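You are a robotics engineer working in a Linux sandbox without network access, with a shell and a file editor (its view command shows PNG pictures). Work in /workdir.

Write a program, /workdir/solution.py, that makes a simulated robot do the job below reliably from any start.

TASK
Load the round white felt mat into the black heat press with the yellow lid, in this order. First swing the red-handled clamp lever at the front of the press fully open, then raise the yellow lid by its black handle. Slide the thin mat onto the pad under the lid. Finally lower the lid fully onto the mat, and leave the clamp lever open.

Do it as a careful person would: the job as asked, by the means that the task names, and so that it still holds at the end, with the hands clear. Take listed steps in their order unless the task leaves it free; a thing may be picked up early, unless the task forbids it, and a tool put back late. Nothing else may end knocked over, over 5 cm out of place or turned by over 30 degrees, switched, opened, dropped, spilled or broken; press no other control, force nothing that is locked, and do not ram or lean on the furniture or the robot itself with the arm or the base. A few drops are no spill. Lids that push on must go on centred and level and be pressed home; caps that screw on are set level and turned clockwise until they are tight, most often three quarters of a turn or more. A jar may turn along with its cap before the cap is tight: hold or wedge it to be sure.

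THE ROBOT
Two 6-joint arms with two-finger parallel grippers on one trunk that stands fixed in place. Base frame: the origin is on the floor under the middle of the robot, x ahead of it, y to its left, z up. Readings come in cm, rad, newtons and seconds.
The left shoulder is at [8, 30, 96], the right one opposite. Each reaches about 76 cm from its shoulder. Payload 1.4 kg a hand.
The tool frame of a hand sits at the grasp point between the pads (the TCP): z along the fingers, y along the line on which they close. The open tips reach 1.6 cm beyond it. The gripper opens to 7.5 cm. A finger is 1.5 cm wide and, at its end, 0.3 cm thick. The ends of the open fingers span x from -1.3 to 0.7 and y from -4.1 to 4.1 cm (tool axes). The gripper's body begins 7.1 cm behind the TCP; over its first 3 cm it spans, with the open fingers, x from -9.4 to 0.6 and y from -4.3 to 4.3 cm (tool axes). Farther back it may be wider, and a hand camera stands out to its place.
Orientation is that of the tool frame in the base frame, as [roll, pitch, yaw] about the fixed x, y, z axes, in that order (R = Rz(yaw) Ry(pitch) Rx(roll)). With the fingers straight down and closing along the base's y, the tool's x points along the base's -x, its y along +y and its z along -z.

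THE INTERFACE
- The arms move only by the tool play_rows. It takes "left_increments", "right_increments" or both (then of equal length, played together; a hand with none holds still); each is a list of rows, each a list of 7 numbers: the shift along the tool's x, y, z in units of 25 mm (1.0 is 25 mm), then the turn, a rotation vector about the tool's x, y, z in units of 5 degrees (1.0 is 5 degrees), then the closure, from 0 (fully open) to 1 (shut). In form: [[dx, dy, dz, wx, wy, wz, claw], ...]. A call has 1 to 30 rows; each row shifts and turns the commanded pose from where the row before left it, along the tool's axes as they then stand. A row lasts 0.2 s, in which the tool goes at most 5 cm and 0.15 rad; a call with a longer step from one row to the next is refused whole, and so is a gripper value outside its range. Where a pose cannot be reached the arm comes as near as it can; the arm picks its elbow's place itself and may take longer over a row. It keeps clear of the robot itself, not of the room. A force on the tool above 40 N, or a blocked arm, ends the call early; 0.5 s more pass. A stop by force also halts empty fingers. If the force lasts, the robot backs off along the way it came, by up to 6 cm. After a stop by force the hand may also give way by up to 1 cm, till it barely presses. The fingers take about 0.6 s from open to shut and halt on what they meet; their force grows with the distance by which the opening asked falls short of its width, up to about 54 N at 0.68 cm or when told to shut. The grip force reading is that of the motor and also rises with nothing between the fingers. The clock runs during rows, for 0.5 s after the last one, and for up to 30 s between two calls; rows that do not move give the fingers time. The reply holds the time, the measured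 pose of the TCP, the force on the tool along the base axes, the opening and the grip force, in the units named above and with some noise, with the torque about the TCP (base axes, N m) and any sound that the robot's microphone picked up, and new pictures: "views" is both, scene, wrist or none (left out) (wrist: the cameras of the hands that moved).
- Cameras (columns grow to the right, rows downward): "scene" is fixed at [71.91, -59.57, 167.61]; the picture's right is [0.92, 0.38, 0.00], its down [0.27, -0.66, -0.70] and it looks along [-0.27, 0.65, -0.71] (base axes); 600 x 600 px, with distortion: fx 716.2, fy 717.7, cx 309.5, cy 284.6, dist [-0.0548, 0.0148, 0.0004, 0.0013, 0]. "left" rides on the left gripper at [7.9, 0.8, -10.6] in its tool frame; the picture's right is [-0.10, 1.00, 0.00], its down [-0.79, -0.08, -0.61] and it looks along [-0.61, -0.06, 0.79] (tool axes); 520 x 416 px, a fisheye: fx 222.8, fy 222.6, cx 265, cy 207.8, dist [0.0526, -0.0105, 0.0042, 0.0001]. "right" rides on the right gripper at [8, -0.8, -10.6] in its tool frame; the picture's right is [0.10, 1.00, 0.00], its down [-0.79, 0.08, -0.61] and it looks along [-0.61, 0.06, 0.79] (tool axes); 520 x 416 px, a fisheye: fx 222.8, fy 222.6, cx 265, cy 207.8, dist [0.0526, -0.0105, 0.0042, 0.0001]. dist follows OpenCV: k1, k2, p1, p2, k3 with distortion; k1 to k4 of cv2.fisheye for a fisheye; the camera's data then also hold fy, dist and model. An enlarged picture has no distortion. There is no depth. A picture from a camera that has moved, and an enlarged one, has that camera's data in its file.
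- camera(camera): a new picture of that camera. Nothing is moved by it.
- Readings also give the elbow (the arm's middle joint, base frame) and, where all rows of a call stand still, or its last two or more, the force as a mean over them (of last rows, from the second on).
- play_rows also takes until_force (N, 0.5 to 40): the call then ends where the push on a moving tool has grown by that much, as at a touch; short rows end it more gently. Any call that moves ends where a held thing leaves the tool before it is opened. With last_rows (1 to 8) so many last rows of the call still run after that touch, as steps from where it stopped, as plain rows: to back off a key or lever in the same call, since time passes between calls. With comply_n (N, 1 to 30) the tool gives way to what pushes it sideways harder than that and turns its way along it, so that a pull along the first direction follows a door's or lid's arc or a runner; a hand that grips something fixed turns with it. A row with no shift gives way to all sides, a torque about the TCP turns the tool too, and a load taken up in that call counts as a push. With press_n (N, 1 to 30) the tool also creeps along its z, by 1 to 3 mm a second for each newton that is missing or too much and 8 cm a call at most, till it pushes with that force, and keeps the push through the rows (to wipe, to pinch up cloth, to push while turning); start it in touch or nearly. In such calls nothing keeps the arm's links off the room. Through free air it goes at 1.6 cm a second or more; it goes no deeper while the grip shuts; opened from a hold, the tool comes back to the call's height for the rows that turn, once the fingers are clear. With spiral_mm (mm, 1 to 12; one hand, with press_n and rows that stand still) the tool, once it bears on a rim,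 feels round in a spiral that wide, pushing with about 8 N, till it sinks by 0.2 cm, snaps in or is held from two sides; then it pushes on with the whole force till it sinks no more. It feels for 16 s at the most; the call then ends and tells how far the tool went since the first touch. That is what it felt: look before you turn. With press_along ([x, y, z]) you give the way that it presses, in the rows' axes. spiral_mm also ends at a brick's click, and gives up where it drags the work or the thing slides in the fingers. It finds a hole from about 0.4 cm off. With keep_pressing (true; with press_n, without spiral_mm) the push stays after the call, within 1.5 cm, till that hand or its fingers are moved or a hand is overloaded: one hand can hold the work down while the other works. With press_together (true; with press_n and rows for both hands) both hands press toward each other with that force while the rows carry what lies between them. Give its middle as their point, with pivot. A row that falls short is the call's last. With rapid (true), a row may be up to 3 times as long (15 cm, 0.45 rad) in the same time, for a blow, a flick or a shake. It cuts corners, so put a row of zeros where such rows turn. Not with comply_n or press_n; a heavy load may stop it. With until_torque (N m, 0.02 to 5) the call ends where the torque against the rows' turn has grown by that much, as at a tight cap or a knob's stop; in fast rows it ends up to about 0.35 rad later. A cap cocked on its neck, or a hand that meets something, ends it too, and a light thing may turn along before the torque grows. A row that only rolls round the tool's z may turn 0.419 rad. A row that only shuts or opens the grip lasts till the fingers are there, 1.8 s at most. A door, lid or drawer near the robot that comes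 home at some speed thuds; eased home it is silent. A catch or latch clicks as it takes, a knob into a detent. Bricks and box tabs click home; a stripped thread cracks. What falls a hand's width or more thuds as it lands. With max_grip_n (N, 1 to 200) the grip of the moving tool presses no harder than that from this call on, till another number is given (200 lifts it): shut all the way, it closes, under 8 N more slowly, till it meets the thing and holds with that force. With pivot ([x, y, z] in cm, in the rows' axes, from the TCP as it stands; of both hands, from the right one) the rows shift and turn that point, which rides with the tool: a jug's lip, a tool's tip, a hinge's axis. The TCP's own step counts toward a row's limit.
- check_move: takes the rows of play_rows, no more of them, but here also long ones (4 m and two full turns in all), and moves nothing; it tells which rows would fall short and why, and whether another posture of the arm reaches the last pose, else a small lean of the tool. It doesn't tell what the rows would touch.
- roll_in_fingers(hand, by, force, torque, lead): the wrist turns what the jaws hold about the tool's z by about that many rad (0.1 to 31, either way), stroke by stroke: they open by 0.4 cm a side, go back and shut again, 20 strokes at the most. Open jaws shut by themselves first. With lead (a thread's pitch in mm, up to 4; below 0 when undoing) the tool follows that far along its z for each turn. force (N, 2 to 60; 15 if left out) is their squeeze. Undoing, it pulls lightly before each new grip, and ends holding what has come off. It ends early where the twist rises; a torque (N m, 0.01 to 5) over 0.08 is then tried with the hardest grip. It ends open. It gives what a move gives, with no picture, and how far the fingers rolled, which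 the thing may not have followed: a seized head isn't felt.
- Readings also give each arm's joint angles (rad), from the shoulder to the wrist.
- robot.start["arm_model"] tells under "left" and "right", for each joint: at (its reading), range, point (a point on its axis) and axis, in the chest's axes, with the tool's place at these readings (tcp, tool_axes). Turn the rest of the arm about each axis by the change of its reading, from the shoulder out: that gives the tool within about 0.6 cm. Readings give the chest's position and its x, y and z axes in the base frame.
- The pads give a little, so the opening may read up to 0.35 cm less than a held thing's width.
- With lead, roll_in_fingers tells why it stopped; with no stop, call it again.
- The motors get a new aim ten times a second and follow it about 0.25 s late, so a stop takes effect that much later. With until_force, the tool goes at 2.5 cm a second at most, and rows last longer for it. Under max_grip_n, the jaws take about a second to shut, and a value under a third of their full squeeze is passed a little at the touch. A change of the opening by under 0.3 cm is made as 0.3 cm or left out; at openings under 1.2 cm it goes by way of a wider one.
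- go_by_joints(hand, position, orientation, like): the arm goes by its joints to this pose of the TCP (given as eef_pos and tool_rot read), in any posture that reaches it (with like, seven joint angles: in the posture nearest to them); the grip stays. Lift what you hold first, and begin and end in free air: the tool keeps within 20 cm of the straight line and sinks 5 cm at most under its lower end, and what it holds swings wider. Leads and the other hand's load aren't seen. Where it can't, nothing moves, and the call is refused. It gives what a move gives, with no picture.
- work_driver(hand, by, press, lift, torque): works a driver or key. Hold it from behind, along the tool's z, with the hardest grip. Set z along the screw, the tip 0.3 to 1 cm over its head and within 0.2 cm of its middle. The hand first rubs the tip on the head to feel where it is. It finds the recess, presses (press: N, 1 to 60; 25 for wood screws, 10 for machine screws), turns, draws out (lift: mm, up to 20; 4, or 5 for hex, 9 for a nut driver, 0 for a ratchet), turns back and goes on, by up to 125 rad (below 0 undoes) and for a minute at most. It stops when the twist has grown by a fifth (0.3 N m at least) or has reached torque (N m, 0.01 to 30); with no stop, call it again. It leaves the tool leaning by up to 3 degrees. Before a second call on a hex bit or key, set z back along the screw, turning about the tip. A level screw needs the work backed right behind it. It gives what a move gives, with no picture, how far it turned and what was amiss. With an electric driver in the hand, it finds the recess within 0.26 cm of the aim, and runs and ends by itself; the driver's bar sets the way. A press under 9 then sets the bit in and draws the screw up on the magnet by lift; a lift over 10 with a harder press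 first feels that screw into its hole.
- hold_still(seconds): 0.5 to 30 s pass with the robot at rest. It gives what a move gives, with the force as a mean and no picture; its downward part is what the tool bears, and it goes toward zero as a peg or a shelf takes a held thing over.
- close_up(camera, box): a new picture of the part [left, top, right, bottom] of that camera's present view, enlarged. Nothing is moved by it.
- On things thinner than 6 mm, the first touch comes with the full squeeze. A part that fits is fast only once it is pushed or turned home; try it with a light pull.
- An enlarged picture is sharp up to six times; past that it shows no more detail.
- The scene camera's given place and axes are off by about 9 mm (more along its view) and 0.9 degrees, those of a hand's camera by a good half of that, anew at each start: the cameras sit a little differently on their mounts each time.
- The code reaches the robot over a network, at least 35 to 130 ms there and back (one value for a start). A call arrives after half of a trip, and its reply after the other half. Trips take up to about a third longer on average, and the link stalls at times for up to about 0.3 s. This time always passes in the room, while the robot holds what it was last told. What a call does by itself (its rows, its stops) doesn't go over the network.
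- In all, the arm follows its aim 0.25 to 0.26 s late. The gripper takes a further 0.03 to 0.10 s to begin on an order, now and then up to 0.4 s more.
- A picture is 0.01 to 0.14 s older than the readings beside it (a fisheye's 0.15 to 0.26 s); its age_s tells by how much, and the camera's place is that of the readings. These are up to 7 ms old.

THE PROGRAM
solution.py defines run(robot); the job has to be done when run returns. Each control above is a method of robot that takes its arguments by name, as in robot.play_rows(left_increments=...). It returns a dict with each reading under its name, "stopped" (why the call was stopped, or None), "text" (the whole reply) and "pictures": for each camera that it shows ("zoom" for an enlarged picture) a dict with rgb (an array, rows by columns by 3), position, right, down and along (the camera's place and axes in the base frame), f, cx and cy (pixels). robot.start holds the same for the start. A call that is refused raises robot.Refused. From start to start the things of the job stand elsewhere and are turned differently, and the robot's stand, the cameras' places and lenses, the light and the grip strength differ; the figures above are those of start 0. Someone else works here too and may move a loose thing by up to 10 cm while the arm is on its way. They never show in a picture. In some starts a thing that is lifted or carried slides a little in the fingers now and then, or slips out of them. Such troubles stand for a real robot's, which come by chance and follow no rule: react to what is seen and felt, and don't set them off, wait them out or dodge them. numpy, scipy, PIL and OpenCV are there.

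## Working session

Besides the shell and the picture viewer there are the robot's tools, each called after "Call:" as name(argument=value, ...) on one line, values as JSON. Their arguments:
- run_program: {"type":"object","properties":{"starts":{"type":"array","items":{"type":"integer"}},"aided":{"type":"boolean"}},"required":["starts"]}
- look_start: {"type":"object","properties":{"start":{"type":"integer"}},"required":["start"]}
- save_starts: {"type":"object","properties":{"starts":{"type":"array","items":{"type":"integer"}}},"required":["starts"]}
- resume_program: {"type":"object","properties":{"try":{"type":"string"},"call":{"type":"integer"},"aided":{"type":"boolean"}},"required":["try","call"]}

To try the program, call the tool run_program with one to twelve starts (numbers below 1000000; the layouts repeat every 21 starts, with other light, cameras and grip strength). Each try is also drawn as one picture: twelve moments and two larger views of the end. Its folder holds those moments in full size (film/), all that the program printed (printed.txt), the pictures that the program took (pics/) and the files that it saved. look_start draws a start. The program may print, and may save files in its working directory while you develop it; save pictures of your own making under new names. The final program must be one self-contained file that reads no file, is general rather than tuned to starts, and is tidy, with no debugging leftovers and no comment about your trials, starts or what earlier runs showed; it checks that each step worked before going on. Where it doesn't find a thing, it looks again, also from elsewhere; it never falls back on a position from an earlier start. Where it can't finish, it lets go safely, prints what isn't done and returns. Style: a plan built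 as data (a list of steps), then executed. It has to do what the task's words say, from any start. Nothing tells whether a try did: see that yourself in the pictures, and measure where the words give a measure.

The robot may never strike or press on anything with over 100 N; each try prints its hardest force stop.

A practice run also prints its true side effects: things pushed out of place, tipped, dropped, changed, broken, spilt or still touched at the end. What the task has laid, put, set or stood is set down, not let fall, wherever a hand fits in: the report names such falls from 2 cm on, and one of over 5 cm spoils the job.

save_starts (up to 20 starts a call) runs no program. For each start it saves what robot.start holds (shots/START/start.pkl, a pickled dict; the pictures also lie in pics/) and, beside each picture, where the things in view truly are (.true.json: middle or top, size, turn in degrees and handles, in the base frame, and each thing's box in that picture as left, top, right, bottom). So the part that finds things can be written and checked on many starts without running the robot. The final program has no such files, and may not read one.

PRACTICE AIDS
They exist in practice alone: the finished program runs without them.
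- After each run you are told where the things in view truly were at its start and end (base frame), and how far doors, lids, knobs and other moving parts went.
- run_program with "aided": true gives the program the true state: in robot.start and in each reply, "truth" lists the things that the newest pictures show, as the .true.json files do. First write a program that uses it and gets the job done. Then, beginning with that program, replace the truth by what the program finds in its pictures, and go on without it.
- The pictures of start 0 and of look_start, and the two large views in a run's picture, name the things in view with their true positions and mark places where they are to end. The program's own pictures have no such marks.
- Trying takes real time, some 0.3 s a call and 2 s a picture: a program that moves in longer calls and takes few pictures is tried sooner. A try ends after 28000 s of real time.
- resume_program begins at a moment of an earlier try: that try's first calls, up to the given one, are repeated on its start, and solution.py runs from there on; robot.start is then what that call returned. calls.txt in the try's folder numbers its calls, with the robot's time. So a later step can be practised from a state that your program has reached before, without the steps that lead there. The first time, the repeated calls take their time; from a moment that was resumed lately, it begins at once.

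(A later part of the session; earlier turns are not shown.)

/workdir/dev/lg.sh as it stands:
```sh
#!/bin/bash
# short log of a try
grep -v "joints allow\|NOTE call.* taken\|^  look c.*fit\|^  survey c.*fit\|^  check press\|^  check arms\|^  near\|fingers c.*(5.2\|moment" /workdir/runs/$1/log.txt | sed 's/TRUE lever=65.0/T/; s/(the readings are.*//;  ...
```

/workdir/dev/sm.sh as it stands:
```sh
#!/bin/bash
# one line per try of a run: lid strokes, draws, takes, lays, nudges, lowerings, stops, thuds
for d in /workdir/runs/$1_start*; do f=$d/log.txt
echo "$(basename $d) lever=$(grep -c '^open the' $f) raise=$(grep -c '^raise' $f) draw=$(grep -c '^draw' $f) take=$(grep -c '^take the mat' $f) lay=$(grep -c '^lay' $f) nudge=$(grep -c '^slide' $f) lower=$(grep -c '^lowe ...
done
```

Call:
run_program(starts=[20,3,15,21,23,33,22,30,37,40], aided=true)

```text
start 20: the program ran to its end; ended at 284 s after 189 calls; force stops 0; side effects: none; picture: runs/041_start20/film.png
truly, at the start (base frame, cm): heat press clamp lever middle [60.5, -14.4, 95.8], turned to -0.0 degrees (shut 0.0, open 65.0); heat press lid middle [70.7, -4.3, 89.9], turned to -0.0 degrees (shut 0.0, open 65.0); felt slipmat middle [43.3, 5.1, 80.1], turned 36.0 degrees; heat press pad top [70.7, -4.2, 87.2], turned -45.0 degrees; board wiper middle [37.5, 23.3, 81.5], turned 135.0 degrees; heat press temperature knob middle [63.3, -18.0, 83.7], turned to -0.0 degrees (shut -135.0, open 135.0); desk fan speed dial middle [57.6, 25.1, 84.7], turned to 0.0 degrees (shut 0.0, open 120.0); sprung clamp tongue middle [61.9, -13.1, 90.0], slid to 0.22 (shut 0.0, open 0.5); heat press switch middle [66.7, -21.7, 83.1], turned to -18.0 degrees (shut -18.0, open 18.0); desk fan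 middle [62.6, 30.0, 99.9], turned -45.0 degrees; desk fan vanes middle [59.6, 27.1, 106.5], turned to 0.0 degrees (shut 0.0, open 180.0); fan cord middle [67.1, 45.6, 83.8]; fan plug middle [68.5, 50.1, 97.0], turned -45.0 degrees; heat press middle [72.8, -2.1, 88.0], turned -45.0 degrees
truly, at the end (base frame, cm): heat press clamp lever middle [55.5, -19.4, 89.3], turned to 65.0 degrees (shut 0.0, open 65.0); heat press lid middle [70.7, -4.3, 89.9], turned to 0.1 degrees (shut 0.0, open 65.0); felt slipmat middle [70.8, -4.2, 87.3], turned 13.0 degrees; board wiper middle [37.5, 23.3, 81.5], turned 135.0 degrees; desk fan vanes middle [59.6, 27.1, 106.5], turned to 0.0 degrees (shut 0.0, open 180.0); desk fan speed dial middle [57.6, 25.1, 84.7], turned to 0.0 degrees (shut 0.0, open 120.0); desk fan middle [62.6, 30.0, 99.9], turned -45.0 degrees; sprung clamp tongue middle [61.8, -13.1, 90.3], slid to -0.0 (shut 0.0, open 0.5); heat press temperature knob middle [63.3, -18.0, 83.7], turned to 0.0 degrees (shut -135.0, open 135.0)
truly, parts that move: heat press clamp lever turns from 0 (shut) to 65 (open) degrees: -0 at the start, -0 to 65 on the way, 65 at the end; heat press lid turns from 0 (shut) to 65 (open) degrees: -0 at the start, -0 to 55.6 on the way, 0.1 at the end; heat press temperature knob turns from -135 (shut) to 135 (open) degrees: -0 at the start, -0 to -0 on the way, 0 at the end; desk fan speed dial turns from 0 (shut) to 120 (open) degrees: 0 at the start, 0 to 0 on the way, 0 at the end; sprung clamp tongue slides from 0 (shut) to 5 (open) mm: 2.2 at the start, -0 to 2.2 on the way, -0 at the end; heat press switch turns from -18 (shut) to 18 (open) degrees: -18 at the start, -18 to -18 on the way, -18 at the end; desk fan vanes turns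 from 0 (shut) to 180 (open) degrees: 0 at the start, 0 to 0 on the way, 0 at the end
done: the mat lies on the pad, the lid is down and the clamp lever is open

start 3: the program ran to its end; ended at 279 s after 187 calls; force stops 1, the hardest at 40 N; side effects: none; picture: runs/041_start3/film.png
truly, at the start (base frame, cm): heat press clamp lever middle [60.5, -14.4, 95.8], turned to -0.0 degrees (shut 0.0, open 65.0); heat press lid middle [70.7, -4.3, 89.9], turned to -0.0 degrees (shut 0.0, open 65.0); felt slipmat middle [46.0, 7.4, 80.1], turned 52.0 degrees; board wiper middle [37.5, 23.3, 81.5], turned 135.0 degrees; heat press temperature knob middle [63.3, -18.0, 83.7], turned to -0.0 degrees (shut -135.0, open 135.0); desk fan speed dial middle [57.6, 25.1, 84.7], turned to 0.0 degrees (shut 0.0, open 120.0); sprung clamp tongue middle [61.9, -13.1, 90.0], slid to 0.22 (shut 0.0, open 0.5); desk fan middle [62.6, 30.0, 99.9], turned -45.0 degrees; desk fan vanes middle [59.6, 27.1, 106.5], turned to 0.0 degrees (shut 0.0, open 180.0); fan cord middle [67.1, 45.6, 83.8]; fan plug middle [68.5, 50.1, 97.0], turned -45.0 degrees; heat press middle [72.8, -2.1, 88.0], turned -45.0 degrees
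truly, at the end (base frame, cm): heat press clamp lever middle [55.5, -19.4, 89.3], turned to 65.0 degrees (shut 0.0, open 65.0); heat press lid middle [70.7, -4.3, 89.9], turned to 0.2 degrees (shut 0.0, open 65.0); felt slipmat middle [70.5, -4.2, 87.4], turned 29.0 degrees; heat press pad top [70.7, -4.2, 87.2], turned -45.0 degrees; board wiper middle [37.5, 23.3, 81.5], turned 135.0 degrees; desk fan vanes middle [59.6, 27.1, 106.5], turned to 0.0 degrees (shut 0.0, open 180.0); desk fan speed dial middle [57.6, 25.1, 84.7], turned to 0.0 degrees (shut 0.0, open 120.0); desk fan middle [62.6, 30.0, 99.9], turned -45.0 degrees; sprung clamp tongue middle [61.8, -13.1, 90.3], slid to -0.0 (shut 0.0, open 0.5); heat press temperature knob middle [63.3, -18.0, 83.7], turned to 0.0 degrees (shut -135.0, open 135.0)
truly, parts that move: heat press clamp lever turns from 0 (shut) to 65 (open) degrees: -0 at the start, -0 to 65 on the way, 65 at the end; heat press lid turns from 0 (shut) to 65 (open) degrees: -0 at the start, -0 to 53.2 on the way, 0.2 at the end; heat press temperature knob turns from -135 (shut) to 135 (open) degrees: -0 at the start, -0 to -0 on the way, 0 at the end; desk fan speed dial turns from 0 (shut) to 120 (open) degrees: 0 at the start, 0 to 0 on the way, 0 at the end; sprung clamp tongue slides from 0 (shut) to 5 (open) mm: 2.2 at the start, -0 to 2.2 on the way, -0 at the end; desk fan vanes turns from 0 (shut) to 180 (open) degrees: 0 at the start, 0 to 0 on the way, 0 at the end; heat press switch turns from -18 (shut) to 18 (open) degrees: -18 at the start, -18 to -18 on the way, -18 at the end
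done: the mat lies on the pad, the lid is down and the clamp lever is open

start 15: the program ran to its end; ended at 262 s after 194 calls; force stops 0; side effects: none; picture: runs/041_start15/film.png
truly, at the start (base frame, cm): heat press clamp lever middle [37.6, -53.0, 95.8], turned to -0.0 degrees (shut 0.0, open 65.0); heat press lid middle [51.9, -53.0, 89.9], turned to -0.0 degrees (shut 0.0, open 65.0); felt slipmat middle [47.6, -27.7, 80.1], turned -8.0 degrees; heat press switch middle [36.8, -62.5, 83.1], turned to -18.0 degrees (shut -18.0, open 18.0); heat press temperature knob middle [37.0, -57.5, 83.7], turned to -0.0 degrees (shut -135.0, open 135.0); sprung clamp tongue middle [39.5, -53.0, 90.0], slid to 0.22 (shut 0.0, open 0.5); side plate middle [54.0, 57.8, 92.0], turned 90.0 degrees; heat press middle [55.0, -53.0, 88.0], turned -90.0 degrees; top tea unit drawer middle [54.9, 67.5, 78.7], slid to 0.0 (shut 0.0, open 47.5); board wiper middle [48.0, -10.0, 81.5], turned 90.0 degrees; guitar tuner button middle [33.5, -100.2, 99.1], slid to -0.0 (shut 0.0, open 0.3); side plate middle [75.0, 57.8, 92.0], turned 90.0 degrees; slice of bread middle [75.1, 57.8, 92.3]
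truly, at the end (base frame, cm): heat press clamp lever middle [30.5, -53.0, 89.3], turned to 65.0 degrees (shut 0.0, open 65.0); heat press lid middle [51.9, -53.0, 89.9], turned to 0.1 degrees (shut 0.0, open 65.0); felt slipmat middle [51.7, -52.5, 87.3], turned -26.0 degrees; sponge middle [32.0, 54.8, 92.6]; sprung clamp tongue middle [39.5, -53.0, 90.3], slid to -0.0 (shut 0.0, open 0.5); heat press temperature knob middle [37.0, -57.5, 83.7], turned to -0.0 degrees (shut -135.0, open 135.0); board wiper middle [48.0, -10.0, 81.5], turned 90.0 degrees; heat press switch middle [36.8, -62.5, 83.1], turned to -18.0 degrees (shut -18.0, open 18.0); side plate middle [54.0, 57.8, 92.0], turned 90.0 degrees; heat press middle [55.0, -53.0, 88.0], turned -90.0 degrees; desk fan speed dial middle [63.5, -23.0, 84.7], turned to 0.0 degrees (shut 0.0, open 120.0); desk fan vanes middle [66.3, -23.0, 106.5], turned to 0.0 degrees (shut 0.0, open 180.0)
truly, parts that move: heat press clamp lever turns from 0 (shut) to 65 (open) degrees: -0 at the start, -0 to 65 on the way, 65 at the end; heat press lid turns from 0 (shut) to 65 (open) degrees: -0 at the start, -0 to 57.1 on the way, 0.1 at the end; heat press switch turns from -18 (shut) to 18 (open) degrees: -18 at the start, -18 to -18 on the way, -18 at the end; heat press temperature knob turns from -135 (shut) to 135 (open) degrees: -0 at the start, -0 to -0 on the way, -0 at the end; sprung clamp tongue slides from 0 (shut) to 5 (open) mm: 2.2 at the start, -0 to 2.2 on the way, -0 at the end; top tea unit drawer slides from 0 (shut) to 475 (open) mm: 0 at the start, 0 to 0 on the way, 0 at the end; guitar tuner button slides from 0 (shut) to 3 (open) mm: -0 at the start, -0 to -0 on the way, -0 at the end; desk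 fan speed dial turns from 0 (shut) to 120 (open) degrees: 0 at the start, 0 to 0 on the way, 0 at the end
done: the mat lies on the pad, the lid is down and the clamp lever is open

start 21: the program ran to its end; ended at 295 s after 199 calls; force stops 0; side effects: none; picture: runs/041_start21/film.png
truly, at the start (base frame, cm): heat press clamp lever middle [57.0, -18.0, 95.8], turned to -0.0 degrees (shut 0.0, open 65.0); heat press lid middle [67.1, -7.8, 89.9], turned to -0.0 degrees (shut 0.0, open 65.0); felt slipmat middle [44.0, 5.7, 80.1], turned -127.0 degrees; board wiper middle [33.9, 19.8, 81.5], turned 135.0 degrees; heat press temperature knob middle [59.8, -21.5, 83.7], turned to -0.0 degrees (shut -135.0, open 135.0); sprung clamp tongue middle [58.3, -16.6, 90.0], slid to 0.22 (shut 0.0, open 0.5); heat press switch middle [63.2, -25.2, 83.1], turned to -18.0 degrees (shut -18.0, open 18.0); desk fan speed dial middle [54.1, 21.5, 84.7], turned to 0.0 degrees (shut 0.0, open 120.0); desk fan middle [59.0, 26.5, 99.9], turned -45.0 degrees; desk fan vanes middle [56.1, 23.6, 106.5], turned to 0.0 degrees (shut 0.0, open 180.0); fan cord middle [63.6, 42.1, 83.8]; fan plug middle [64.9, 46.5, 97.0], turned -45.0 degrees; heat press middle [69.3, -5.7, 88.0], turned -45.0 degrees
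truly, at the end (base frame, cm): heat press clamp lever middle [52.0, -23.0, 89.3], turned to 65.0 degrees (shut 0.0, open 65.0); heat press lid middle [67.1, -7.8, 90.0], turned to 0.2 degrees (shut 0.0, open 65.0); felt slipmat middle [67.1, -7.8, 87.3], turned -148.0 degrees; heat press pad top [67.2, -7.8, 87.2], turned -45.0 degrees; board wiper middle [33.9, 19.8, 81.5], turned 135.0 degrees; desk fan vanes middle [56.1, 23.6, 106.5], turned to 0.0 degrees (shut 0.0, open 180.0); desk fan speed dial middle [54.1, 21.5, 84.7], turned to 0.0 degrees (shut 0.0, open 120.0); desk fan middle [59.0, 26.5, 99.9], turned -45.0 degrees; sprung clamp tongue middle [58.3, -16.6, 90.3], slid to -0.0 (shut 0.0, open 0.5); heat press temperature knob middle [59.8, -21.5, 83.7], turned to 0.0 degrees (shut -135.0, open 135.0); fan plug middle [64.9, 46.5, 97.0], turned -45.0 degrees; fan cord middle [63.6, 42.1, 83.8]
truly, parts that move: heat press clamp lever turns from 0 (shut) to 65 (open) degrees: -0 at the start, -0 to 65 on the way, 65 at the end; heat press lid turns from 0 (shut) to 65 (open) degrees: -0 at the start, -0 to 55 on the way, 0.2 at the end; heat press temperature knob turns from -135 (shut) to 135 (open) degrees: -0 at the start, -0 to -0 on the way, 0 at the end; sprung clamp tongue slides from 0 (shut) to 5 (open) mm: 2.2 at the start, -0 to 2.2 on the way, -0 at the end; heat press switch turns from -18 (shut) to 18 (open) degrees: -18 at the start, -18 to -18 on the way, -18 at the end; desk fan speed dial turns from 0 (shut) to 120 (open) degrees: 0 at the start, 0 to 0 on the way, 0 at the end; desk fan vanes turns from 0 (shut) to 180 (open) degrees: 0 at the start, 0 to 0 on the way, 0 at the end; guitar tuner button slides from 0 (shut) to 3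 (open) mm: -0 at the start, -0 to -0 on the way, -0 at the end
trouble: the mat is no longer where it was
done: the mat lies on the pad, the lid is down and the clamp lever is open

start 23: the program ran to its end; ended at 232 s after 159 calls; force stops 0; side effects: none; picture: runs/041_start23/film.png
truly, at the start (base frame, cm): heat press clamp lever middle [37.6, -53.0, 95.8], turned to -0.0 degrees (shut 0.0, open 65.0); heat press lid middle [51.9, -53.0, 89.9], turned to -0.0 degrees (shut 0.0, open 65.0); felt slipmat middle [40.3, -28.5, 80.1], turned -179.0 degrees; heat press switch middle [36.8, -62.5, 83.1], turned to -18.0 degrees (shut -18.0, open 18.0); heat press temperature knob middle [37.0, -57.5, 83.7], turned to -0.0 degrees (shut -135.0, open 135.0); sprung clamp tongue middle [39.5, -53.0, 90.0], slid to 0.22 (shut 0.0, open 0.5); side plate middle [54.0, 57.8, 92.0], turned 90.0 degrees; heat press middle [55.0, -53.0, 88.0], turned -90.0 degrees; board wiper middle [48.0, -10.0, 81.5], turned 90.0 degrees; top tea unit drawer middle [54.9, 67.5, 78.7], slid to 0.0 (shut 0.0, open 47.5); guitar tuner button middle [33.5, -100.2, 99.1], slid to -0.0 (shut 0.0, open 0.3)
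truly, at the end (base frame, cm): heat press clamp lever middle [30.5, -53.0, 89.3], turned to 65.0 degrees (shut 0.0, open 65.0); heat press lid middle [51.9, -53.0, 90.0], turned to 0.2 degrees (shut 0.0, open 65.0); felt slipmat middle [51.9, -52.8, 87.4], turned 157.0 degrees; sponge middle [32.0, 54.8, 92.6]; sprung clamp tongue middle [39.5, -53.0, 90.3], slid to -0.0 (shut 0.0, open 0.5); heat press temperature knob middle [37.0, -57.5, 83.7], turned to 0.0 degrees (shut -135.0, open 135.0); board wiper middle [48.0, -10.0, 81.5], turned 90.0 degrees; side plate middle [54.0, 57.8, 92.0], turned 90.0 degrees; heat press middle [55.0, -53.0, 88.0], turned -90.0 degrees; desk fan speed dial middle [63.5, -23.0, 84.7], turned to 0.0 degrees (shut 0.0, open 120.0); desk fan vanes middle [66.3, -23.0, 106.5], turned to 0.0 degrees (shut 0.0, open 180.0)
truly, parts that move: heat press clamp lever turns from 0 (shut) to 65 (open) degrees: -0 at the start, -0 to 65 on the way, 65 at the end; heat press lid turns from 0 (shut) to 65 (open) degrees: -0 at the start, -0 to 55.6 on the way, 0.2 at the end; heat press switch turns from -18 (shut) to 18 (open) degrees: -18 at the start, -18 to -18 on the way, -18 at the end; heat press temperature knob turns from -135 (shut) to 135 (open) degrees: -0 at the start, -0 to -0 on the way, 0 at the end; sprung clamp tongue slides from 0 (shut) to 5 (open) mm: 2.2 at the start, -0 to 2.2 on the way, -0 at the end; top tea unit drawer slides from 0 (shut) to 475 (open) mm: 0 at the start, 0 to 0 on the way, 0 at the end; guitar tuner button slides from 0 (shut) to 3 (open) mm: -0 at the start, -0 to -0 on the way, -0 at the end; desk fan vanes turns from 0 (shut) to 180 (open) degrees: 0 at the start, 0 to 0 on the way, 0 at the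 end
done: the mat lies on the pad, the lid is down and the clamp lever is open

start 33: the program ran to its end; ended at 280 s after 196 calls; force stops 0; side effects: none; picture: runs/041_start33/film.png
truly, at the start (base frame, cm): heat press clamp lever middle [57.0, -10.9, 95.8], turned to -0.0 degrees (shut 0.0, open 65.0); heat press lid middle [67.1, -0.8, 89.9], turned to -0.0 degrees (shut 0.0, open 65.0); felt slipmat middle [41.0, 8.2, 80.1], turned -117.0 degrees; heat press pad top [67.2, -0.7, 87.2], turned -45.0 degrees; board wiper middle [33.9, 26.9, 81.5], turned 135.0 degrees; desk fan speed dial middle [54.1, 28.6, 84.7], turned to 0.0 degrees (shut 0.0, open 120.0); heat press temperature knob middle [59.8, -14.5, 83.7], turned to -0.0 degrees (shut -135.0, open 135.0); heat press switch middle [63.2, -18.2, 83.1], turned to -18.0 degrees (shut -18.0, open 18.0); sprung clamp tongue middle [58.3, -9.6, 90.0], slid to 0.22 (shut 0.0, open 0.5); desk fan middle [59.0, 33.6, 99.9], turned -45.0 degrees; desk fan vanes middle [56.1, 30.6, 106.5], turned to 0.0 degrees (shut 0.0, open 180.0); fan cord middle [63.6, 49.1, 83.8]; fan plug middle [64.9, 53.6, 97.0], turned -45.0 degrees; heat press middle [69.3, 1.4, 88.0], turned -45.0 degrees
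truly, at the end (base frame, cm): heat press clamp lever middle [52.0, -15.9, 89.3], turned to 65.0 degrees (shut 0.0, open 65.0); heat press lid middle [67.1, -0.8, 90.0], turned to 0.2 degrees (shut 0.0, open 65.0); felt slipmat middle [66.9, -0.4, 87.4], turned -145.0 degrees; heat press pad top [67.2, -0.7, 87.2], turned -45.0 degrees; board wiper middle [33.9, 26.9, 81.5], turned 135.0 degrees; desk fan vanes middle [56.1, 30.6, 106.5], turned to 0.0 degrees (shut 0.0, open 180.0); desk fan speed dial middle [54.1, 28.6, 84.7], turned to 0.0 degrees (shut 0.0, open 120.0); desk fan middle [59.0, 33.6, 99.9], turned -45.0 degrees; sprung clamp tongue middle [58.3, -9.6, 90.3], slid to -0.0 (shut 0.0, open 0.5); heat press temperature knob middle [59.8, -14.5, 83.7], turned to 0.0 degrees (shut -135.0, open 135.0); heat press switch middle [63.2, -18.2, 83.1], turned to -18.0 degrees (shut -18.0, open 18.0)
truly, parts that move: heat press clamp lever turns from 0 (shut) to 65 (open) degrees: -0 at the start, -0 to 65 on the way, 65 at the end; heat press lid turns from 0 (shut) to 65 (open) degrees: -0 at the start, -0 to 53.9 on the way, 0.2 at the end; desk fan speed dial turns from 0 (shut) to 120 (open) degrees: 0 at the start, 0 to 0 on the way, 0 at the end; heat press temperature knob turns from -135 (shut) to 135 (open) degrees: -0 at the start, -0 to -0 on the way, 0 at the end; heat press switch turns from -18 (shut) to 18 (open) degrees: -18 at the start, -18 to -18 on the way, -18 at the end; sprung clamp tongue slides from 0 (shut) to 5 (open) mm: 2.2 at the start, -0 to 2.2 on the way, -0 at the end; desk fan vanes turns from 0 (shut) to 180 (open) degrees: 0 at the start, 0 to 0 on the way, 0 at the end
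trouble: no hand can get there
done: the mat lies on the pad, the lid is down and the clamp lever is open

start 22: the program ran to its end; ended at 187 s after 148 calls; force stops 8, the hardest at 40 N; side effects: none; picture: runs/041_start22/film.png
truly, at the start (base frame, cm): heat press clamp lever middle [60.5, -14.4, 95.8], turned to -0.0 degrees (shut 0.0, open 65.0); heat press lid middle [70.7, -4.3, 89.9], turned to -0.0 degrees (shut 0.0, open 65.0); felt slipmat middle [46.4, 4.7, 80.1], turned -46.0 degrees; board wiper middle [37.5, 23.3, 81.5], turned 135.0 degrees; heat press temperature knob middle [63.3, -18.0, 83.7], turned to -0.0 degrees (shut -135.0, open 135.0); desk fan speed dial middle [57.6, 25.1, 84.7], turned to 0.0 degrees (shut 0.0, open 120.0); sprung clamp tongue middle [61.9, -13.1, 90.0], slid to 0.22 (shut 0.0, open 0.5); heat press switch middle [66.7, -21.7, 83.1], turned to -18.0 degrees (shut -18.0, open 18.0); desk fan middle [62.6, 30.0, 99.9], turned -45.0 degrees; desk fan vanes middle [59.6, 27.1, 106.5], turned to 0.0 degrees (shut 0.0, open 180.0); fan cord middle [67.1, 45.6, 83.8]; fan plug middle [68.5, 50.1, 97.0], turned -45.0 degrees; heat press middle [72.8, -2.1, 88.0], turned -45.0 degrees
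truly, at the end (base frame, cm): heat press clamp lever middle [55.5, -19.4, 89.3], turned to 65.0 degrees (shut 0.0, open 65.0); heat press lid middle [71.5, -3.5, 98.0], turned to 33.4 degrees (shut 0.0, open 65.0); felt slipmat middle [46.4, 4.7, 80.1], turned -46.0 degrees; heat press pad top [70.7, -4.2, 87.2], turned -45.0 degrees; board wiper middle [37.5, 23.3, 81.5], turned 135.0 degrees; desk fan vanes middle [59.6, 27.1, 106.5], turned to 0.0 degrees (shut 0.0, open 180.0); desk fan speed dial middle [57.6, 25.1, 84.7], turned to 0.0 degrees (shut 0.0, open 120.0); desk fan middle [62.6, 30.0, 99.9], turned -45.0 degrees; sprung clamp tongue middle [64.3, -10.7, 105.1], slid to -0.0 (shut 0.0, open 0.5); heat press temperature knob middle [63.3, -18.0, 83.7], turned to 0.0 degrees (shut -135.0, open 135.0)
truly, parts that move: heat press clamp lever turns from 0 (shut) to 65 (open) degrees: -0 at the start, -0 to 65 on the way, 65 at the end; heat press lid turns from 0 (shut) to 65 (open) degrees: -0 at the start, -0 to 33.7 on the way, 33.4 at the end; heat press temperature knob turns from -135 (shut) to 135 (open) degrees: -0 at the start, -0 to -0 on the way, 0 at the end; desk fan speed dial turns from 0 (shut) to 120 (open) degrees: 0 at the start, 0 to 0 on the way, 0 at the end; sprung clamp tongue slides from 0 (shut) to 5 (open) mm: 2.2 at the start, -0 to 2.2 on the way, -0 at the end; heat press switch turns from -18 (shut) to 18 (open) degrees: -18 at the start, -18 to -18 on the way, -18 at the end; desk fan vanes turns from 0 (shut) to 180 (open) degrees: 0 at the start, 0 to 0 on the way, 0 at the end
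not done: raise the lid; draw the mat to the table's edge; take the mat; lay the mat on the pad; slide the mat to the middle of the pad; lower the lid; take the hands away

start 30: the program ran to its end; ended at 234 s after 159 calls; force stops 0; side effects: none; picture: runs/041_start30/film.png
truly, at the start (base frame, cm): heat press clamp lever middle [37.6, -53.0, 95.8], turned to -0.0 degrees (shut 0.0, open 65.0); heat press lid middle [51.9, -53.0, 89.9], turned to -0.0 degrees (shut 0.0, open 65.0); felt slipmat middle [49.1, -27.2, 80.1], turned 89.0 degrees; heat press switch middle [36.8, -62.5, 83.1], turned to -18.0 degrees (shut -18.0, open 18.0); heat press temperature knob middle [37.0, -57.5, 83.7], turned to -0.0 degrees (shut -135.0, open 135.0); sprung clamp tongue middle [39.5, -53.0, 90.0], slid to 0.22 (shut 0.0, open 0.5); side plate middle [54.0, 57.8, 92.0], turned 90.0 degrees; heat press middle [55.0, -53.0, 88.0], turned -90.0 degrees; board wiper middle [48.0, -10.0, 81.5], turned 90.0 degrees; top tea unit drawer middle [54.9, 67.5, 78.7], slid to 0.0 (shut 0.0, open 47.5); guitar tuner button middle [33.5, -100.2, 99.1], slid to -0.0 (shut 0.0, open 0.3); side plate middle [75.0, 57.8, 92.0], turned 90.0 degrees
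truly, at the end (base frame, cm): heat press clamp lever middle [30.5, -53.0, 89.3], turned to 65.0 degrees (shut 0.0, open 65.0); heat press lid middle [51.9, -53.0, 90.4], turned to 2.0 degrees (shut 0.0, open 65.0); felt slipmat middle [52.0, -52.9, 87.3], turned 67.0 degrees; sponge middle [32.0, 54.8, 92.6]; sprung clamp tongue middle [39.4, -53.0, 91.2], slid to -0.0 (shut 0.0, open 0.5); heat press temperature knob middle [37.0, -57.5, 83.7], turned to 0.0 degrees (shut -135.0, open 135.0); board wiper middle [48.0, -10.0, 81.5], turned 90.0 degrees; side plate middle [54.0, 57.8, 92.0], turned 90.0 degrees; desk fan vanes middle [66.3, -23.0, 106.5], turned to 0.0 degrees (shut 0.0, open 180.0); desk fan speed dial middle [63.5, -23.0, 84.7], turned to 0.0 degrees (shut 0.0, open 120.0); heat press middle [55.0, -53.0, 88.0], turned -90.0 degrees
truly, parts that move: heat press clamp lever turns from 0 (shut) to 65 (open) degrees: -0 at the start, -0 to 65 on the way, 65 at the end; heat press lid turns from 0 (shut) to 65 (open) degrees: -0 at the start, -0 to 54.5 on the way, 2 at the end; heat press switch turns from -18 (shut) to 18 (open) degrees: -18 at the start, -18 to -18 on the way, -18 at the end; heat press temperature knob turns from -135 (shut) to 135 (open) degrees: -0 at the start, -0 to -0 on the way, 0 at the end; sprung clamp tongue slides from 0 (shut) to 5 (open) mm: 2.2 at the start, -0 to 2.2 on the way, -0 at the end; top tea unit drawer slides from 0 (shut) to 475 (open) mm: 0 at the start, 0 to 0 on the way, 0 at the end; guitar tuner button slides from 0 (shut) to 3 (open) mm: -0 at the start, -0 to -0 on the way, -0 at the end; desk fan vanes turns from 0 (shut) to 180 (open) degrees: 0 at the start, 0 to 0 on the way, 0 at the end
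trouble: the mat is no longer where it was
done: the mat lies on the pad, the lid is down and the clamp lever is open

start 37: the program ran to its end; ended at 213 s after 146 calls; force stops 0; side effects: none; picture: runs/041_start37/film.png
truly, at the start (base frame, cm): heat press clamp lever middle [37.6, -53.0, 95.8], turned to -0.0 degrees (shut 0.0, open 65.0); heat press lid middle [51.9, -53.0, 89.9], turned to -0.0 degrees (shut 0.0, open 65.0); felt slipmat middle [40.8, -28.5, 80.1], turned 91.0 degrees; heat press switch middle [36.8, -62.5, 83.1], turned to -18.0 degrees (shut -18.0, open 18.0); heat press temperature knob middle [37.0, -57.5, 83.7], turned to -0.0 degrees (shut -135.0, open 135.0); sprung clamp tongue middle [39.5, -53.0, 90.0], slid to 0.22 (shut 0.0, open 0.5); side plate middle [54.0, 57.8, 92.0], turned 90.0 degrees; heat press middle [55.0, -53.0, 88.0], turned -90.0 degrees; board wiper middle [48.0, -10.0, 81.5], turned 90.0 degrees; top tea unit drawer middle [54.9, 67.5, 78.7], slid to 0.0 (shut 0.0, open 47.5); guitar tuner button middle [33.5, -100.2, 99.1], slid to -0.0 (shut 0.0, open 0.3)
truly, at the end (base frame, cm): heat press clamp lever middle [30.5, -53.0, 89.3], turned to 65.0 degrees (shut 0.0, open 65.0); heat press lid middle [51.9, -53.0, 90.3], turned to 1.6 degrees (shut 0.0, open 65.0); felt slipmat middle [52.1, -52.9, 87.3], turned 64.0 degrees; sponge middle [32.0, 54.8, 92.6]; sprung clamp tongue middle [39.4, -53.0, 91.0], slid to -0.0 (shut 0.0, open 0.5); heat press temperature knob middle [37.0, -57.5, 83.7], turned to 0.0 degrees (shut -135.0, open 135.0); board wiper middle [48.0, -10.0, 81.5], turned 90.0 degrees; side plate middle [54.0, 57.8, 92.0], turned 90.0 degrees; desk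 fan speed dial middle [63.5, -23.0, 84.7], turned to 0.0 degrees (shut 0.0, open 120.0); heat press middle [55.0, -53.0, 88.0], turned -90.0 degrees; desk fan vanes middle [66.3, -23.0, 106.5], turned to 0.0 degrees (shut 0.0, open 180.0)
truly, parts that move: heat press clamp lever turns from 0 (shut) to 65 (open) degrees: -0 at the start, -0 to 65 on the way, 65 at the end; heat press lid turns from 0 (shut) to 65 (open) degrees: -0 at the start, -0 to 55.4 on the way, 1.6 at the end; heat press switch turns from -18 (shut) to 18 (open) degrees: -18 at the start, -18 to -18 on the way, -18 at the end; heat press temperature knob turns from -135 (shut) to 135 (open) degrees: -0 at the start, -0 to -0 on the way, 0 at the end; sprung clamp tongue slides from 0 (shut) to 5 (open) mm: 2.2 at the start, -0 to 2.2 on the way, -0 at the end; top tea unit drawer slides from 0 (shut) to 475 (open) mm: 0 at the start, 0 to 0 on the way, 0 at the end; guitar tuner button slides from 0 (shut) to 3 (open) mm: -0 at the start, -0 to -0 on the way, -0 at the end; desk fan vanes turns from 0 (shut) to 180 (open) degrees: 0 at the start, 0 to 0 on the way, 0 at the end
done: the mat lies on the pad, the lid is down and the clamp lever is open

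start 40: the program ran to its end; ended at 186 s after 146 calls; force stops 7, the hardest at 40 N; side effects: none; picture: runs/041_start40/film.png
truly, at the start (base frame, cm): heat press clamp lever middle [60.5, -14.4, 95.8], turned to -0.0 degrees (shut 0.0, open 65.0); heat press lid middle [70.7, -4.3, 89.9], turned to -0.0 degrees (shut 0.0, open 65.0); felt slipmat middle [48.4, 9.5, 80.1], turned -145.0 degrees; board wiper middle [37.5, 23.3, 81.5], turned 135.0 degrees; heat press temperature knob middle [63.3, -18.0, 83.7], turned to -0.0 degrees (shut -135.0, open 135.0); desk fan speed dial middle [57.6, 25.1, 84.7], turned to 0.0 degrees (shut 0.0, open 120.0); sprung clamp tongue middle [61.9, -13.1, 90.0], slid to 0.22 (shut 0.0, open 0.5); desk fan middle [62.6, 30.0, 99.9], turned -45.0 degrees; desk fan vanes middle [59.6, 27.1, 106.5], turned to 0.0 degrees (shut 0.0, open 180.0); fan cord middle [67.1, 45.6, 83.8]; fan plug middle [68.5, 50.1, 97.0], turned -45.0 degrees; heat press middle [72.8, -2.1, 88.0], turned -45.0 degrees
truly, at the end (base frame, cm): heat press clamp lever middle [55.5, -19.4, 89.3], turned to 65.0 degrees (shut 0.0, open 65.0); heat press lid middle [71.6, -3.4, 98.2], turned to 34.4 degrees (shut 0.0, open 65.0); felt slipmat middle [48.4, 9.5, 80.1], turned -145.0 degrees; heat press pad top [70.7, -4.2, 87.2], turned -45.0 degrees; board wiper middle [37.5, 23.3, 81.5], turned 135.0 degrees; desk fan vanes middle [59.6, 27.1, 106.5], turned to 0.0 degrees (shut 0.0, open 180.0); desk fan speed dial middle [57.6, 25.1, 84.7], turned to 0.0 degrees (shut 0.0, open 120.0); desk fan middle [62.6, 30.0, 99.9], turned -45.0 degrees; heat press temperature knob middle [63.3, -18.0, 83.7], turned to 0.0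 degrees (shut -135.0, open 135.0); sprung clamp tongue middle [64.4, -10.5, 105.5], slid to -0.0 (shut 0.0, open 0.5)
truly, parts that move: heat press clamp lever turns from 0 (shut) to 65 (open) degrees: -0 at the start, -0 to 65 on the way, 65 at the end; heat press lid turns from 0 (shut) to 65 (open) degrees: -0 at the start, -0 to 34.5 on the way, 34.4 at the end; heat press temperature knob turns from -135 (shut) to 135 (open) degrees: -0 at the start, -0 to -0 on the way, 0 at the end; desk fan speed dial turns from 0 (shut) to 120 (open) degrees: 0 at the start, 0 to 0 on the way, 0 at the end; sprung clamp tongue slides from 0 (shut) to 5 (open) mm: 2.2 at the start, -0 to 2.2 on the way, -0 at the end; desk fan vanes turns from 0 (shut) to 180 (open) degrees: 0 at the start, 0 to 0 on the way, 0 at the end; heat press switch turns from -18 (shut) to 18 (open) degrees: -18 at the start, -18 to -18 on the way, -18 at the end
not done: raise the lid; draw the mat to the table's edge; take the mat; lay the mat on the pad; slide the mat to the middle of the pad; lower the lid; take the hands away
```

```bash
cd /workdir && dev/sm.sh 041; dev/lg.sh 041_start22 | head -50; dev/lg.sh 041_start40 | head -30; for s in 30 37; do tail -14 runs/041_start$s/log.txt | cut -c1-170; done
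```

```text
041_start15 lever=1 raise=2 draw=1 take=1 lay=1 nudge=3 lower=2 force=0 slip=0 reach=0 thud=0 nofit=5 up= lever=65.0 lid=57.1  end= lever=65.0 lid=0.1 mat=[-0.3  0.5  7.3]
041_start20 lever=1 raise=4 draw=1 take=1 lay=1 nudge=2 lower=1 force=0 slip=0 reach=0 thud=1 nofit=0 up= lever=65.0 lid=55.6  end= lever=65.0 lid=0.1 mat=[ 0.1 -0.1  7.3]
041_start21 lever=1 raise=3 draw=1 take=1 lay=1 nudge=3 lower=1 force=0 slip=0 reach=0 thud=0 nofit=5 up= lever=65.0 lid=54.9  end= lever=65.0 lid=0.2 mat=[-0.   0.1  7.3]
041_start22 lever=1 raise=8 draw=0 take=0 lay=0 nudge=0 lower=0 force=8 slip=0 reach=0 thud=0 nofit=0 up= end=
041_start23 lever=1 raise=2 draw=1 take=1 lay=1 nudge=2 lower=2 force=0 slip=0 reach=0 thud=0 nofit=1 up= lever=65.0 lid=55.6  end= lever=65.0 lid=0.2 mat=[-0.1  0.2  7.4]
041_start3 lever=1 raise=3 draw=1 take=1 lay=1 nudge=2 lower=1 force=1 slip=0 reach=0 thud=1 nofit=0 up= lever=65.0 lid=53.1  end= lever=65.0 lid=0.2 mat=[-0.1  0.1  7.4]
041_start30 lever=1 raise=2 draw=2 take=1 lay=1 nudge=2 lower=1 force=0 slip=0 reach=0 thud=0 nofit=0 up= lever=65.0 lid=54.5  end= lever=65.0 lid=2.0 mat=[0.  0.1 7.3]
041_start33 lever=1 raise=3 draw=2 take=1 lay=1 nudge=2 lower=1 force=0 slip=0 reach=0 thud=1 nofit=1 up= lever=65.0 lid=53.9  end= lever=65.0 lid=0.2 mat=[0.  0.4 7.4]
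041_start37 lever=1 raise=2 draw=1 take=1 lay=1 nudge=2 lower=1 force=0 slip=0 reach=0 thud=0 nofit=0 up= lever=65.0 lid=55.3  end= lever=65.0 lid=1.6 mat=[0.1 0.1 7.3]
041_start40 lever=1 raise=8 draw=0 take=0 lay=0 nudge=0 lower=0 force=7 slip=0 reach=0 thud=0 nofit=0 up= end=
find the press and the table's edge
  -> c7 t=11.3 Fmax=3 lid=0.0 held=None
  check lever_is_open False lid=0.0 lever=0.1 TRUE lever=-0.0 lid=-0.0 mat=[-10.9  23.5   0.1]
open the clamp lever
  fingers c21 (0, 15) gap 1.99 at [-15.2    0.02  19.06]
  -> c25 t=43.1 Fmax=9 lid=0.0 held=None
  check lever_is_open True lid=0.0 lever=63.8 T lid=-0.0 mat=[-10.9  23.5   0.1]
  check lid_is_up False lid=0.4 lever=63.8 T lid=-0.0 mat=[-10.9  23.5   0.1]
raise the lid
  stroke right (-68,-10) [ 0.35 33.98]
  fingers c38 (0,) gap 2.17 at [-7.88  6.42 14.15]
   !! STOP call 39 stopped in row 20 (right hand): the force on the tool passed its limit at 40 N 
  -> c43 t=69.5 Fmax=13 lid=23.9 held=None
  check lid_is_up False lid=22.8 lever=63.8 T lid=22.6 mat=[-10.9  23.5   0.1]
raise the lid
  stroke right (-52,-15) [22.83 38.66]
  fingers c50 (0,) gap 2.17 at [-5.05  6.61 22.51]
   !! STOP call 51 stopped in row 15 (right hand): the force on the tool passed its limit at 40 N 
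  -> c55 t=85.6 Fmax=9 lid=31.9 held=None
  check lid_is_up False lid=31.7 lever=63.8 T lid=31.3 mat=[-10.9  23.5   0.1]
raise the lid
  stroke right (-45,-15) [31.68 39.91]
  fingers c63 (0,) gap 2.17 at [-3.2   6.68 25.4 ]
   !! STOP call 64 stopped in row 11 (right hand): the force on the tool passed its limit at 40 N 
  -> c68 t=100.8 Fmax=9 lid=33.9 held=None
  check lid_is_up False lid=33.5 lever=63.8 T lid=33.1 mat=[-10.9  23.5   0.1]
raise the lid
  stroke right (-45,-15) [33.53 40.06]
  fingers c78 (0,) gap 2.17 at [-2.8   6.68 25.91]
   !! STOP call 79 stopped in row 9 (right hand): the force on the tool passed its limit at 40 N 
  -> c83 t=116.1 Fmax=11 lid=33.6 held=None
  check lid_is_up False lid=33.2 lever=63.8 T lid=32.8 mat=[-10.9  23.5   0.1]
raise the lid
  stroke right (-52,-15) [33.21 39.82]
  fingers c95 (0,) gap 2.2 at [-3.01  6.5  25.94]
   !! STOP call 96 stopped in row 9 (right hand): the force on the tool passed its limit at 40 N 
  -> c100 t=133.2 Fmax=11 lid=34.1 held=None
  check lid_is_up False lid=33.6 lever=63.8 T lid=33.2 mat=[-10.9  23.5   0.1]
raise the lid
  stroke right (-52,-15) [33.64 40.14]
  fingers c109 (0,) gap 2.2 at [-2.86  6.65 25.87]
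   !! STOP call 110 stopped in row 9 (right hand): the force on the tool passed its limit at 40 N 
  -> c114 t=147.6 Fmax=12 lid=34.3 held=None
  check lid_is_up False lid=34.0 lever=63.8 T lid=33.6 mat=[-10.9  23.5   0.1]
raise the lid
  stroke right (-45,-15) [34.01 40.86]
  fingers c125 (0,) gap 2.17 at [-2.68  6.76 26.03]
   !! STOP call 126 stopped in row 9 (right hand): the force on the tool passed its limit at 40 N 
  -> c130 t=163.7 Fmax=14 lid=34.2 held=None
  check lid_is_up False lid=33.9 lever=63.8 T lid=33.5 mat=[-10.9  23.5   0.1]
find the press and the table's edge
  -> c7 t=11.1 Fmax=3 lid=0.0 held=None
  check lever_is_open False lid=0.0 lever=0.0 TRUE lever=-0.0 lid=-0.0 mat=[-6.1 25.5  0.1]
open the clamp lever
  fingers c25 (0, 15) gap 2.0 at [-15.27   0.23  19.05]
  -> c29 t=45.9 Fmax=11 lid=0.0 held=None
  check lever_is_open True lid=0.0 lever=65.0 T lid=-0.0 mat=[-6.1 25.5  0.1]
  check lid_is_up False lid=0.0 lever=65.0 T lid=-0.0 mat=[-6.1 25.5  0.1]
raise the lid
  stroke right (-68,-10) [ 0.   33.83]
  fingers c41 (0,) gap 2.11 at [-7.8   6.51 13.88]
  -> c45 t=70.5 Fmax=17 lid=31.2 held=None
  check lid_is_up False lid=28.4 lever=65.0 T lid=29.9 mat=[-6.1 25.5  0.1]
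raise the lid
  stroke right (-52,-15) [28.44 38.87]
  fingers c52 (0,) gap 2.18 at [-3.88  6.75 24.36]
   !! STOP call 53 stopped in row 12 (right hand): the force on the tool passed its limit at 40 N 
  -> c57 t=85.7 Fmax=11 lid=30.6 held=None
  check lid_is_up False lid=29.9 lever=65.0 T lid=31.3 mat=[-6.1 25.5  0.1]
raise the lid
  stroke right (-52,-15) [29.86 39.79]
  fingers c68 (0,) gap 2.18 at [-3.84  6.54 24.74]
   !! STOP call 69 stopped in row 11 (right hand): the force on the tool passed its limit at 40 N 
  -> c73 t=103.0 Fmax=12 lid=31.6 held=None
  check lid_is_up False lid=32.1 lever=65.0 T lid=33.0 mat=[-6.1 25.5  0.1]
raise the lid
  stroke right (-52,-15) [32.08 38.99]
  fingers c81 (0,) gap 2.18 at [-3.26  6.74 25.52]
   !! STOP call 82 stopped in row 10 (right hand): the force on the tool passed its limit at 40 N 
  -> c86 t=117.1 Fmax=12 lid=32.8 held=None
  check lid_is_down False lid=53.8 lever=65.0 TRUE lever=65.0 lid=53.8 mat=[0.  0.1 7.3] tilt=0
lower the lid
  stroke right (-60,0) [53.76  1.49]
  look c148 r [ 0.8 10.9 32.1](-69,24) fit 0.79 0.72 0.00 lid 53.8 lever 65.0 org [ 51.8 -52.7  80.5] tw [-2.4  0.6  4.7]
  fingers c153 (0,) gap 2.07 at [ 2.4   6.08 30.18]
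  fingers c156 (5.2,) gap 5.17 at [-7.48  6.14 13.35]
  -> c157 t=227.4 Fmax=14 lid=0.0 held=None
  survey c158 fit 0.59 0.71 0.33 lid 1.4 lever 65.1
  check lid_is_down True lid=1.4 lever=65.0 TRUE lever=65.0 lid=2.0 mat=[0.  0.1 7.3] tilt=0
  check arms_are_folded False lid=1.4 lever=65.0 TRUE lever=65.0 lid=2.0 mat=[0.  0.1 7.3] tilt=0
take the hands away
  -> c159 t=234.2 Fmax=4 lid=1.4 held=None
  check arms_are_folded True lid=1.4 lever=65.0 TRUE lever=65.0 lid=2.0 mat=[0.  0.1 7.3] tilt=0
done: the mat lies on the pad, the lid is down and the clamp lever is open
  check lid_is_down False lid=55.2 lever=65.0 TRUE lever=65.0 lid=54.8 mat=[0.1 0.1 7.3] tilt=0
lower the lid
  stroke right (-60,0) [55.16  1.53]
  look c135 r [ 1.6 10.8 32.7](-68,25) fit 0.81 0.80 0.00 lid 55.1 lever 65.0 org [ 51.6 -52.8  80.5] tw [-2.7  0.2  1. ]
  fingers c140 (0,) gap 2.05 at [ 2.74  6.06 30.48]
  fingers c143 (5.2,) gap 5.16 at [-7.85  6.2  13.7 ]
  -> c144 t=206.2 Fmax=10 lid=0.5 held=None
  survey c145 fit 0.65 0.75 0.42 lid 1.1 lever 64.1
  check lid_is_down True lid=1.1 lever=65.0 TRUE lever=65.0 lid=1.6 mat=[0.1 0.1 7.3] tilt=0
  check arms_are_folded False lid=1.1 lever=65.0 TRUE lever=65.0 lid=1.6 mat=[0.1 0.1 7.3] tilt=0
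take the hands away
  -> c146 t=212.5 Fmax=4 lid=1.1 held=None
  check arms_are_folded True lid=1.1 lever=65.0 TRUE lever=65.0 lid=1.6 mat=[0.1 0.1 7.3] tilt=0
done: the mat lies on the pad, the lid is down and the clamp lever is open
```

```bash
cd /workdir && for d in 041_start20 041_start3 039_start19 039_start20 039_start3 036_start8 036_start18 041_start21 041_start33 039_start6 039_start7 039_start11 039_start13 039_start14 036_start4 036_start17; do echo == $d; grep "stroke\|passed its\|check lid_is\|thud\|out of reach" runs/$d/log.txt | sed 's/check lid_is_.* TRUE lever=65.0//; s/mat=.*//; s/!! STOP call [0-9]* stopped in row \([0-9]*\).*/STOP\1/; s/!! NOTE.*out of reach.*/REACH/; s/!! NOTE.*thud.*/THUD/' | tr -s ' ' | tr '\n' ' ' | sed 's/stroke/\n  /g'; echo; done
```

```text
== 041_start20
 lid=-0.0   
   right (-68,-10) [ 0.13 33.89]  lid=29.8   
   right (-45,-15) [29.97 39.87]  lid=35.2   
   left (-68,-10) [35.42 58. ]  lid=51.7   
   left (-60,-15) [51.8 58. ]  lid=55.6   lid=55.1   
   left (-68,-10) [55.07 0. ]  THUD  lid=0.1  
== 041_start3
 lid=-0.0   
   right (-68,-10) [ 0. 33.83]  STOP20  lid=26.9   
   right (-60,-15) [26.88 38.98]  lid=35.8   
   left (-68,-10) [35.98 58. ]  lid=53.1   lid=52.6   
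   left (-75,0) [52.59 0. ]  THUD  lid=0.2  
== 039_start19
 lid=-0.0   
   right (-68,-10) [ 0. 33.83]  STOP20  lid=25.3   
   right (-45,-15) [24.44 40.34]  STOP14  lid=30.9   
   right (-52,-15) [29.96 39.86]  STOP11  lid=33.5   
   right (-52,-15) [32.61 39.38]  STOP10  lid=35.2   
   left (-60,-15) [34.31 58. ]  lid=56.1   lid=55.4   
   left (-75,-10) [54.17 0. ]  lid=55.2   
   left (-68,0) [54.01 0. ]  lid=0.2  
== 039_start20
 lid=-0.0   
   right (-60,0) [ 0.13 29.06]  lid=26.0   
   right (-52,-15) [26.45 40.47]  STOP14  lid=32.4   
   right (-45,-15) [32.54 41.03]  lid=37.0   
   left (-68,-10) [37.29 58. ]  lid=53.9   THUD 
== 039_start3
 lid=-0.0   
   right (-68,-10) [ 0. 33.83]  STOP20  lid=26.5   
   right (-45,-15) [26.43 40.46]  STOP2  lid=34.7   
   left (-68,-10) [34.78 58. ]  lid=54.8   THUD 
== 036_start8
 check lid_is_up False lid=0.0 lever=63.2 TRUE lever=62.7 lid=-0.0   
   right (-60,0) [ 0. 29.]  check lid_is_up False lid=25.5 lever=63.2 TRUE lever=63.0 lid=25.4   
   right (-60,-15) [25.5 39.43]  check lid_is_up False lid=34.0 lever=63.2 TRUE lever=63.2 lid=34.3   
   left (-60,-15) [34.01 58. ]  check lid_is_up True lid=54.3 lever=63.2 TRUE lever=63.6 lid=54.4   check lid_is_down False lid=53.6 lever=63.2 TRUE lever=64.3 lid=53.7   
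   left (-75,-10) [53.56 0. ]  THUD  check lid_is_down True lid=0.0 lever=63.2 TRUE lever=64.7 lid=0.2  
== 036_start18
 lid=-0.0   
   right (-60,0) [ 0. 31.42]  lid=31.9   
   right (-52,-15) [31.84 41.36]  lid=34.7   
   left (-60,-15) [34.65 58. ]  lid=47.2   
   left (-60,-15) [47.29 58. ]  lid=53.3   lid=52.2   
   left (-75,0) [52.34 0. ]  THUD  lid=0.2  
== 041_start21
 lid=-0.0   
   right (-60,0) [ 0. 36.25]  lid=33.3   
   right (-60,-15) [33.32 46.48]  lid=42.2   
   left (-60,-10) [42.14 58. ]  lid=54.9   lid=54.3   
   left (-60,0) [54.15 0. ]  lid=0.2  
== 041_start33
 lid=-0.0   
   right (-60,0) [ 0. 31.42]  lid=28.8   
   right (-60,-15) [28.96 42.62]  lid=37.8   
   left (-60,0) [37.91 58. ]  lid=53.9   lid=53.3   
   left (-60,0) [53.29 0. ]  THUD  lid=0.2  
== 039_start6
 lid=-0.0   
   right (-60,0) [ 0. 36.25]  lid=36.8   
   right (-68,-15) [36.91 46.64]  REACH  lid=42.3   
   right (-60,-15) [42.36 48.62]  lid=45.1   
   left (-60,-10) [45.28 58. ]  lid=53.4   lid=52.8   
   left (-68,0) [53.24 0. ]  THUD  lid=0.1  
== 039_start7
 lid=-0.0   
   right (-60,0) [ 0. 36.25]  lid=33.2   
   right (-60,-15) [32.8 49.6]  lid=45.1   
   left (-60,-10) [44.66 58. ]  lid=55.1   lid=54.4   
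   left (-60,0) [53.94 0. ]  THUD  lid=0.2  
== 039_start11
 lid=-0.0   
   right (-60,0) [ 0. 36.25]  lid=31.2   
   right (-60,-15) [31.43 46.38]  REACH  lid=42.1   
   left (-60,-10) [42.43 58. ]  lid=53.8   lid=53.3   
   left (-68,0) [53.69 0. ]  lid=0.2  
== 039_start13
 lid=-0.0   
   right (-60,0) [ 0.87 36.58]  lid=33.1   
   right (-60,-15) [32.94 47.97]  lid=42.9   
   right (-60,-15) [42.89 48.93]  lid=45.7   
   left (-60,-10) [45.63 58. ]  lid=53.8   lid=53.3   
   left (-68,0) [53.97 0. ]  lid=0.2  
== 039_start14
 lid=-0.0   
   right (-68,0) [ 0. 38.67]  lid=36.2   
   right (-60,-15) [36.54 48.09]  REACH  lid=43.5   
   right (-68,-15) [43.78 49.47]  lid=46.2   
   left (-60,0) [46.53 58. ]  lid=53.6   lid=53.0   
   left (-68,0) [53.4 0. ]  lid=0.3  
== 036_start4
 lid=-0.0   
   right (-60,0) [ 0.45 38.82]  lid=38.9   
   right (-60,-15) [39.55 48.77]  lid=43.2   
   left (-60,0) [43.97 58. ]  lid=55.6   lid=55.1   
   left (-60,0) [55.57 0. ]  THUD  lid=0.2  
== 036_start17
 check lid_is_up False lid=0.0 lever=64.8 TRUE lever=63.3 lid=-0.0   
   right (-60,0) [ 0. 29.]  STOP18  check lid_is_up False lid=22.3 lever=64.8 TRUE lever=63.6 lid=22.4   
   right (-60,-15) [22.3 38.96]  STOP13  check lid_is_up False lid=33.7 lever=64.8 TRUE lever=63.9 lid=33.8   
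   left (-60,0) [33.7 58. ]  check lid_is_up True lid=56.6 lever=64.8 TRUE lever=64.2 lid=56.8   check lid_is_down False lid=56.1 lever=64.8 TRUE lever=64.6 lid=56.4   
   left (-60,0) [56.15 0. ]  THUD  lid=0.2  
```

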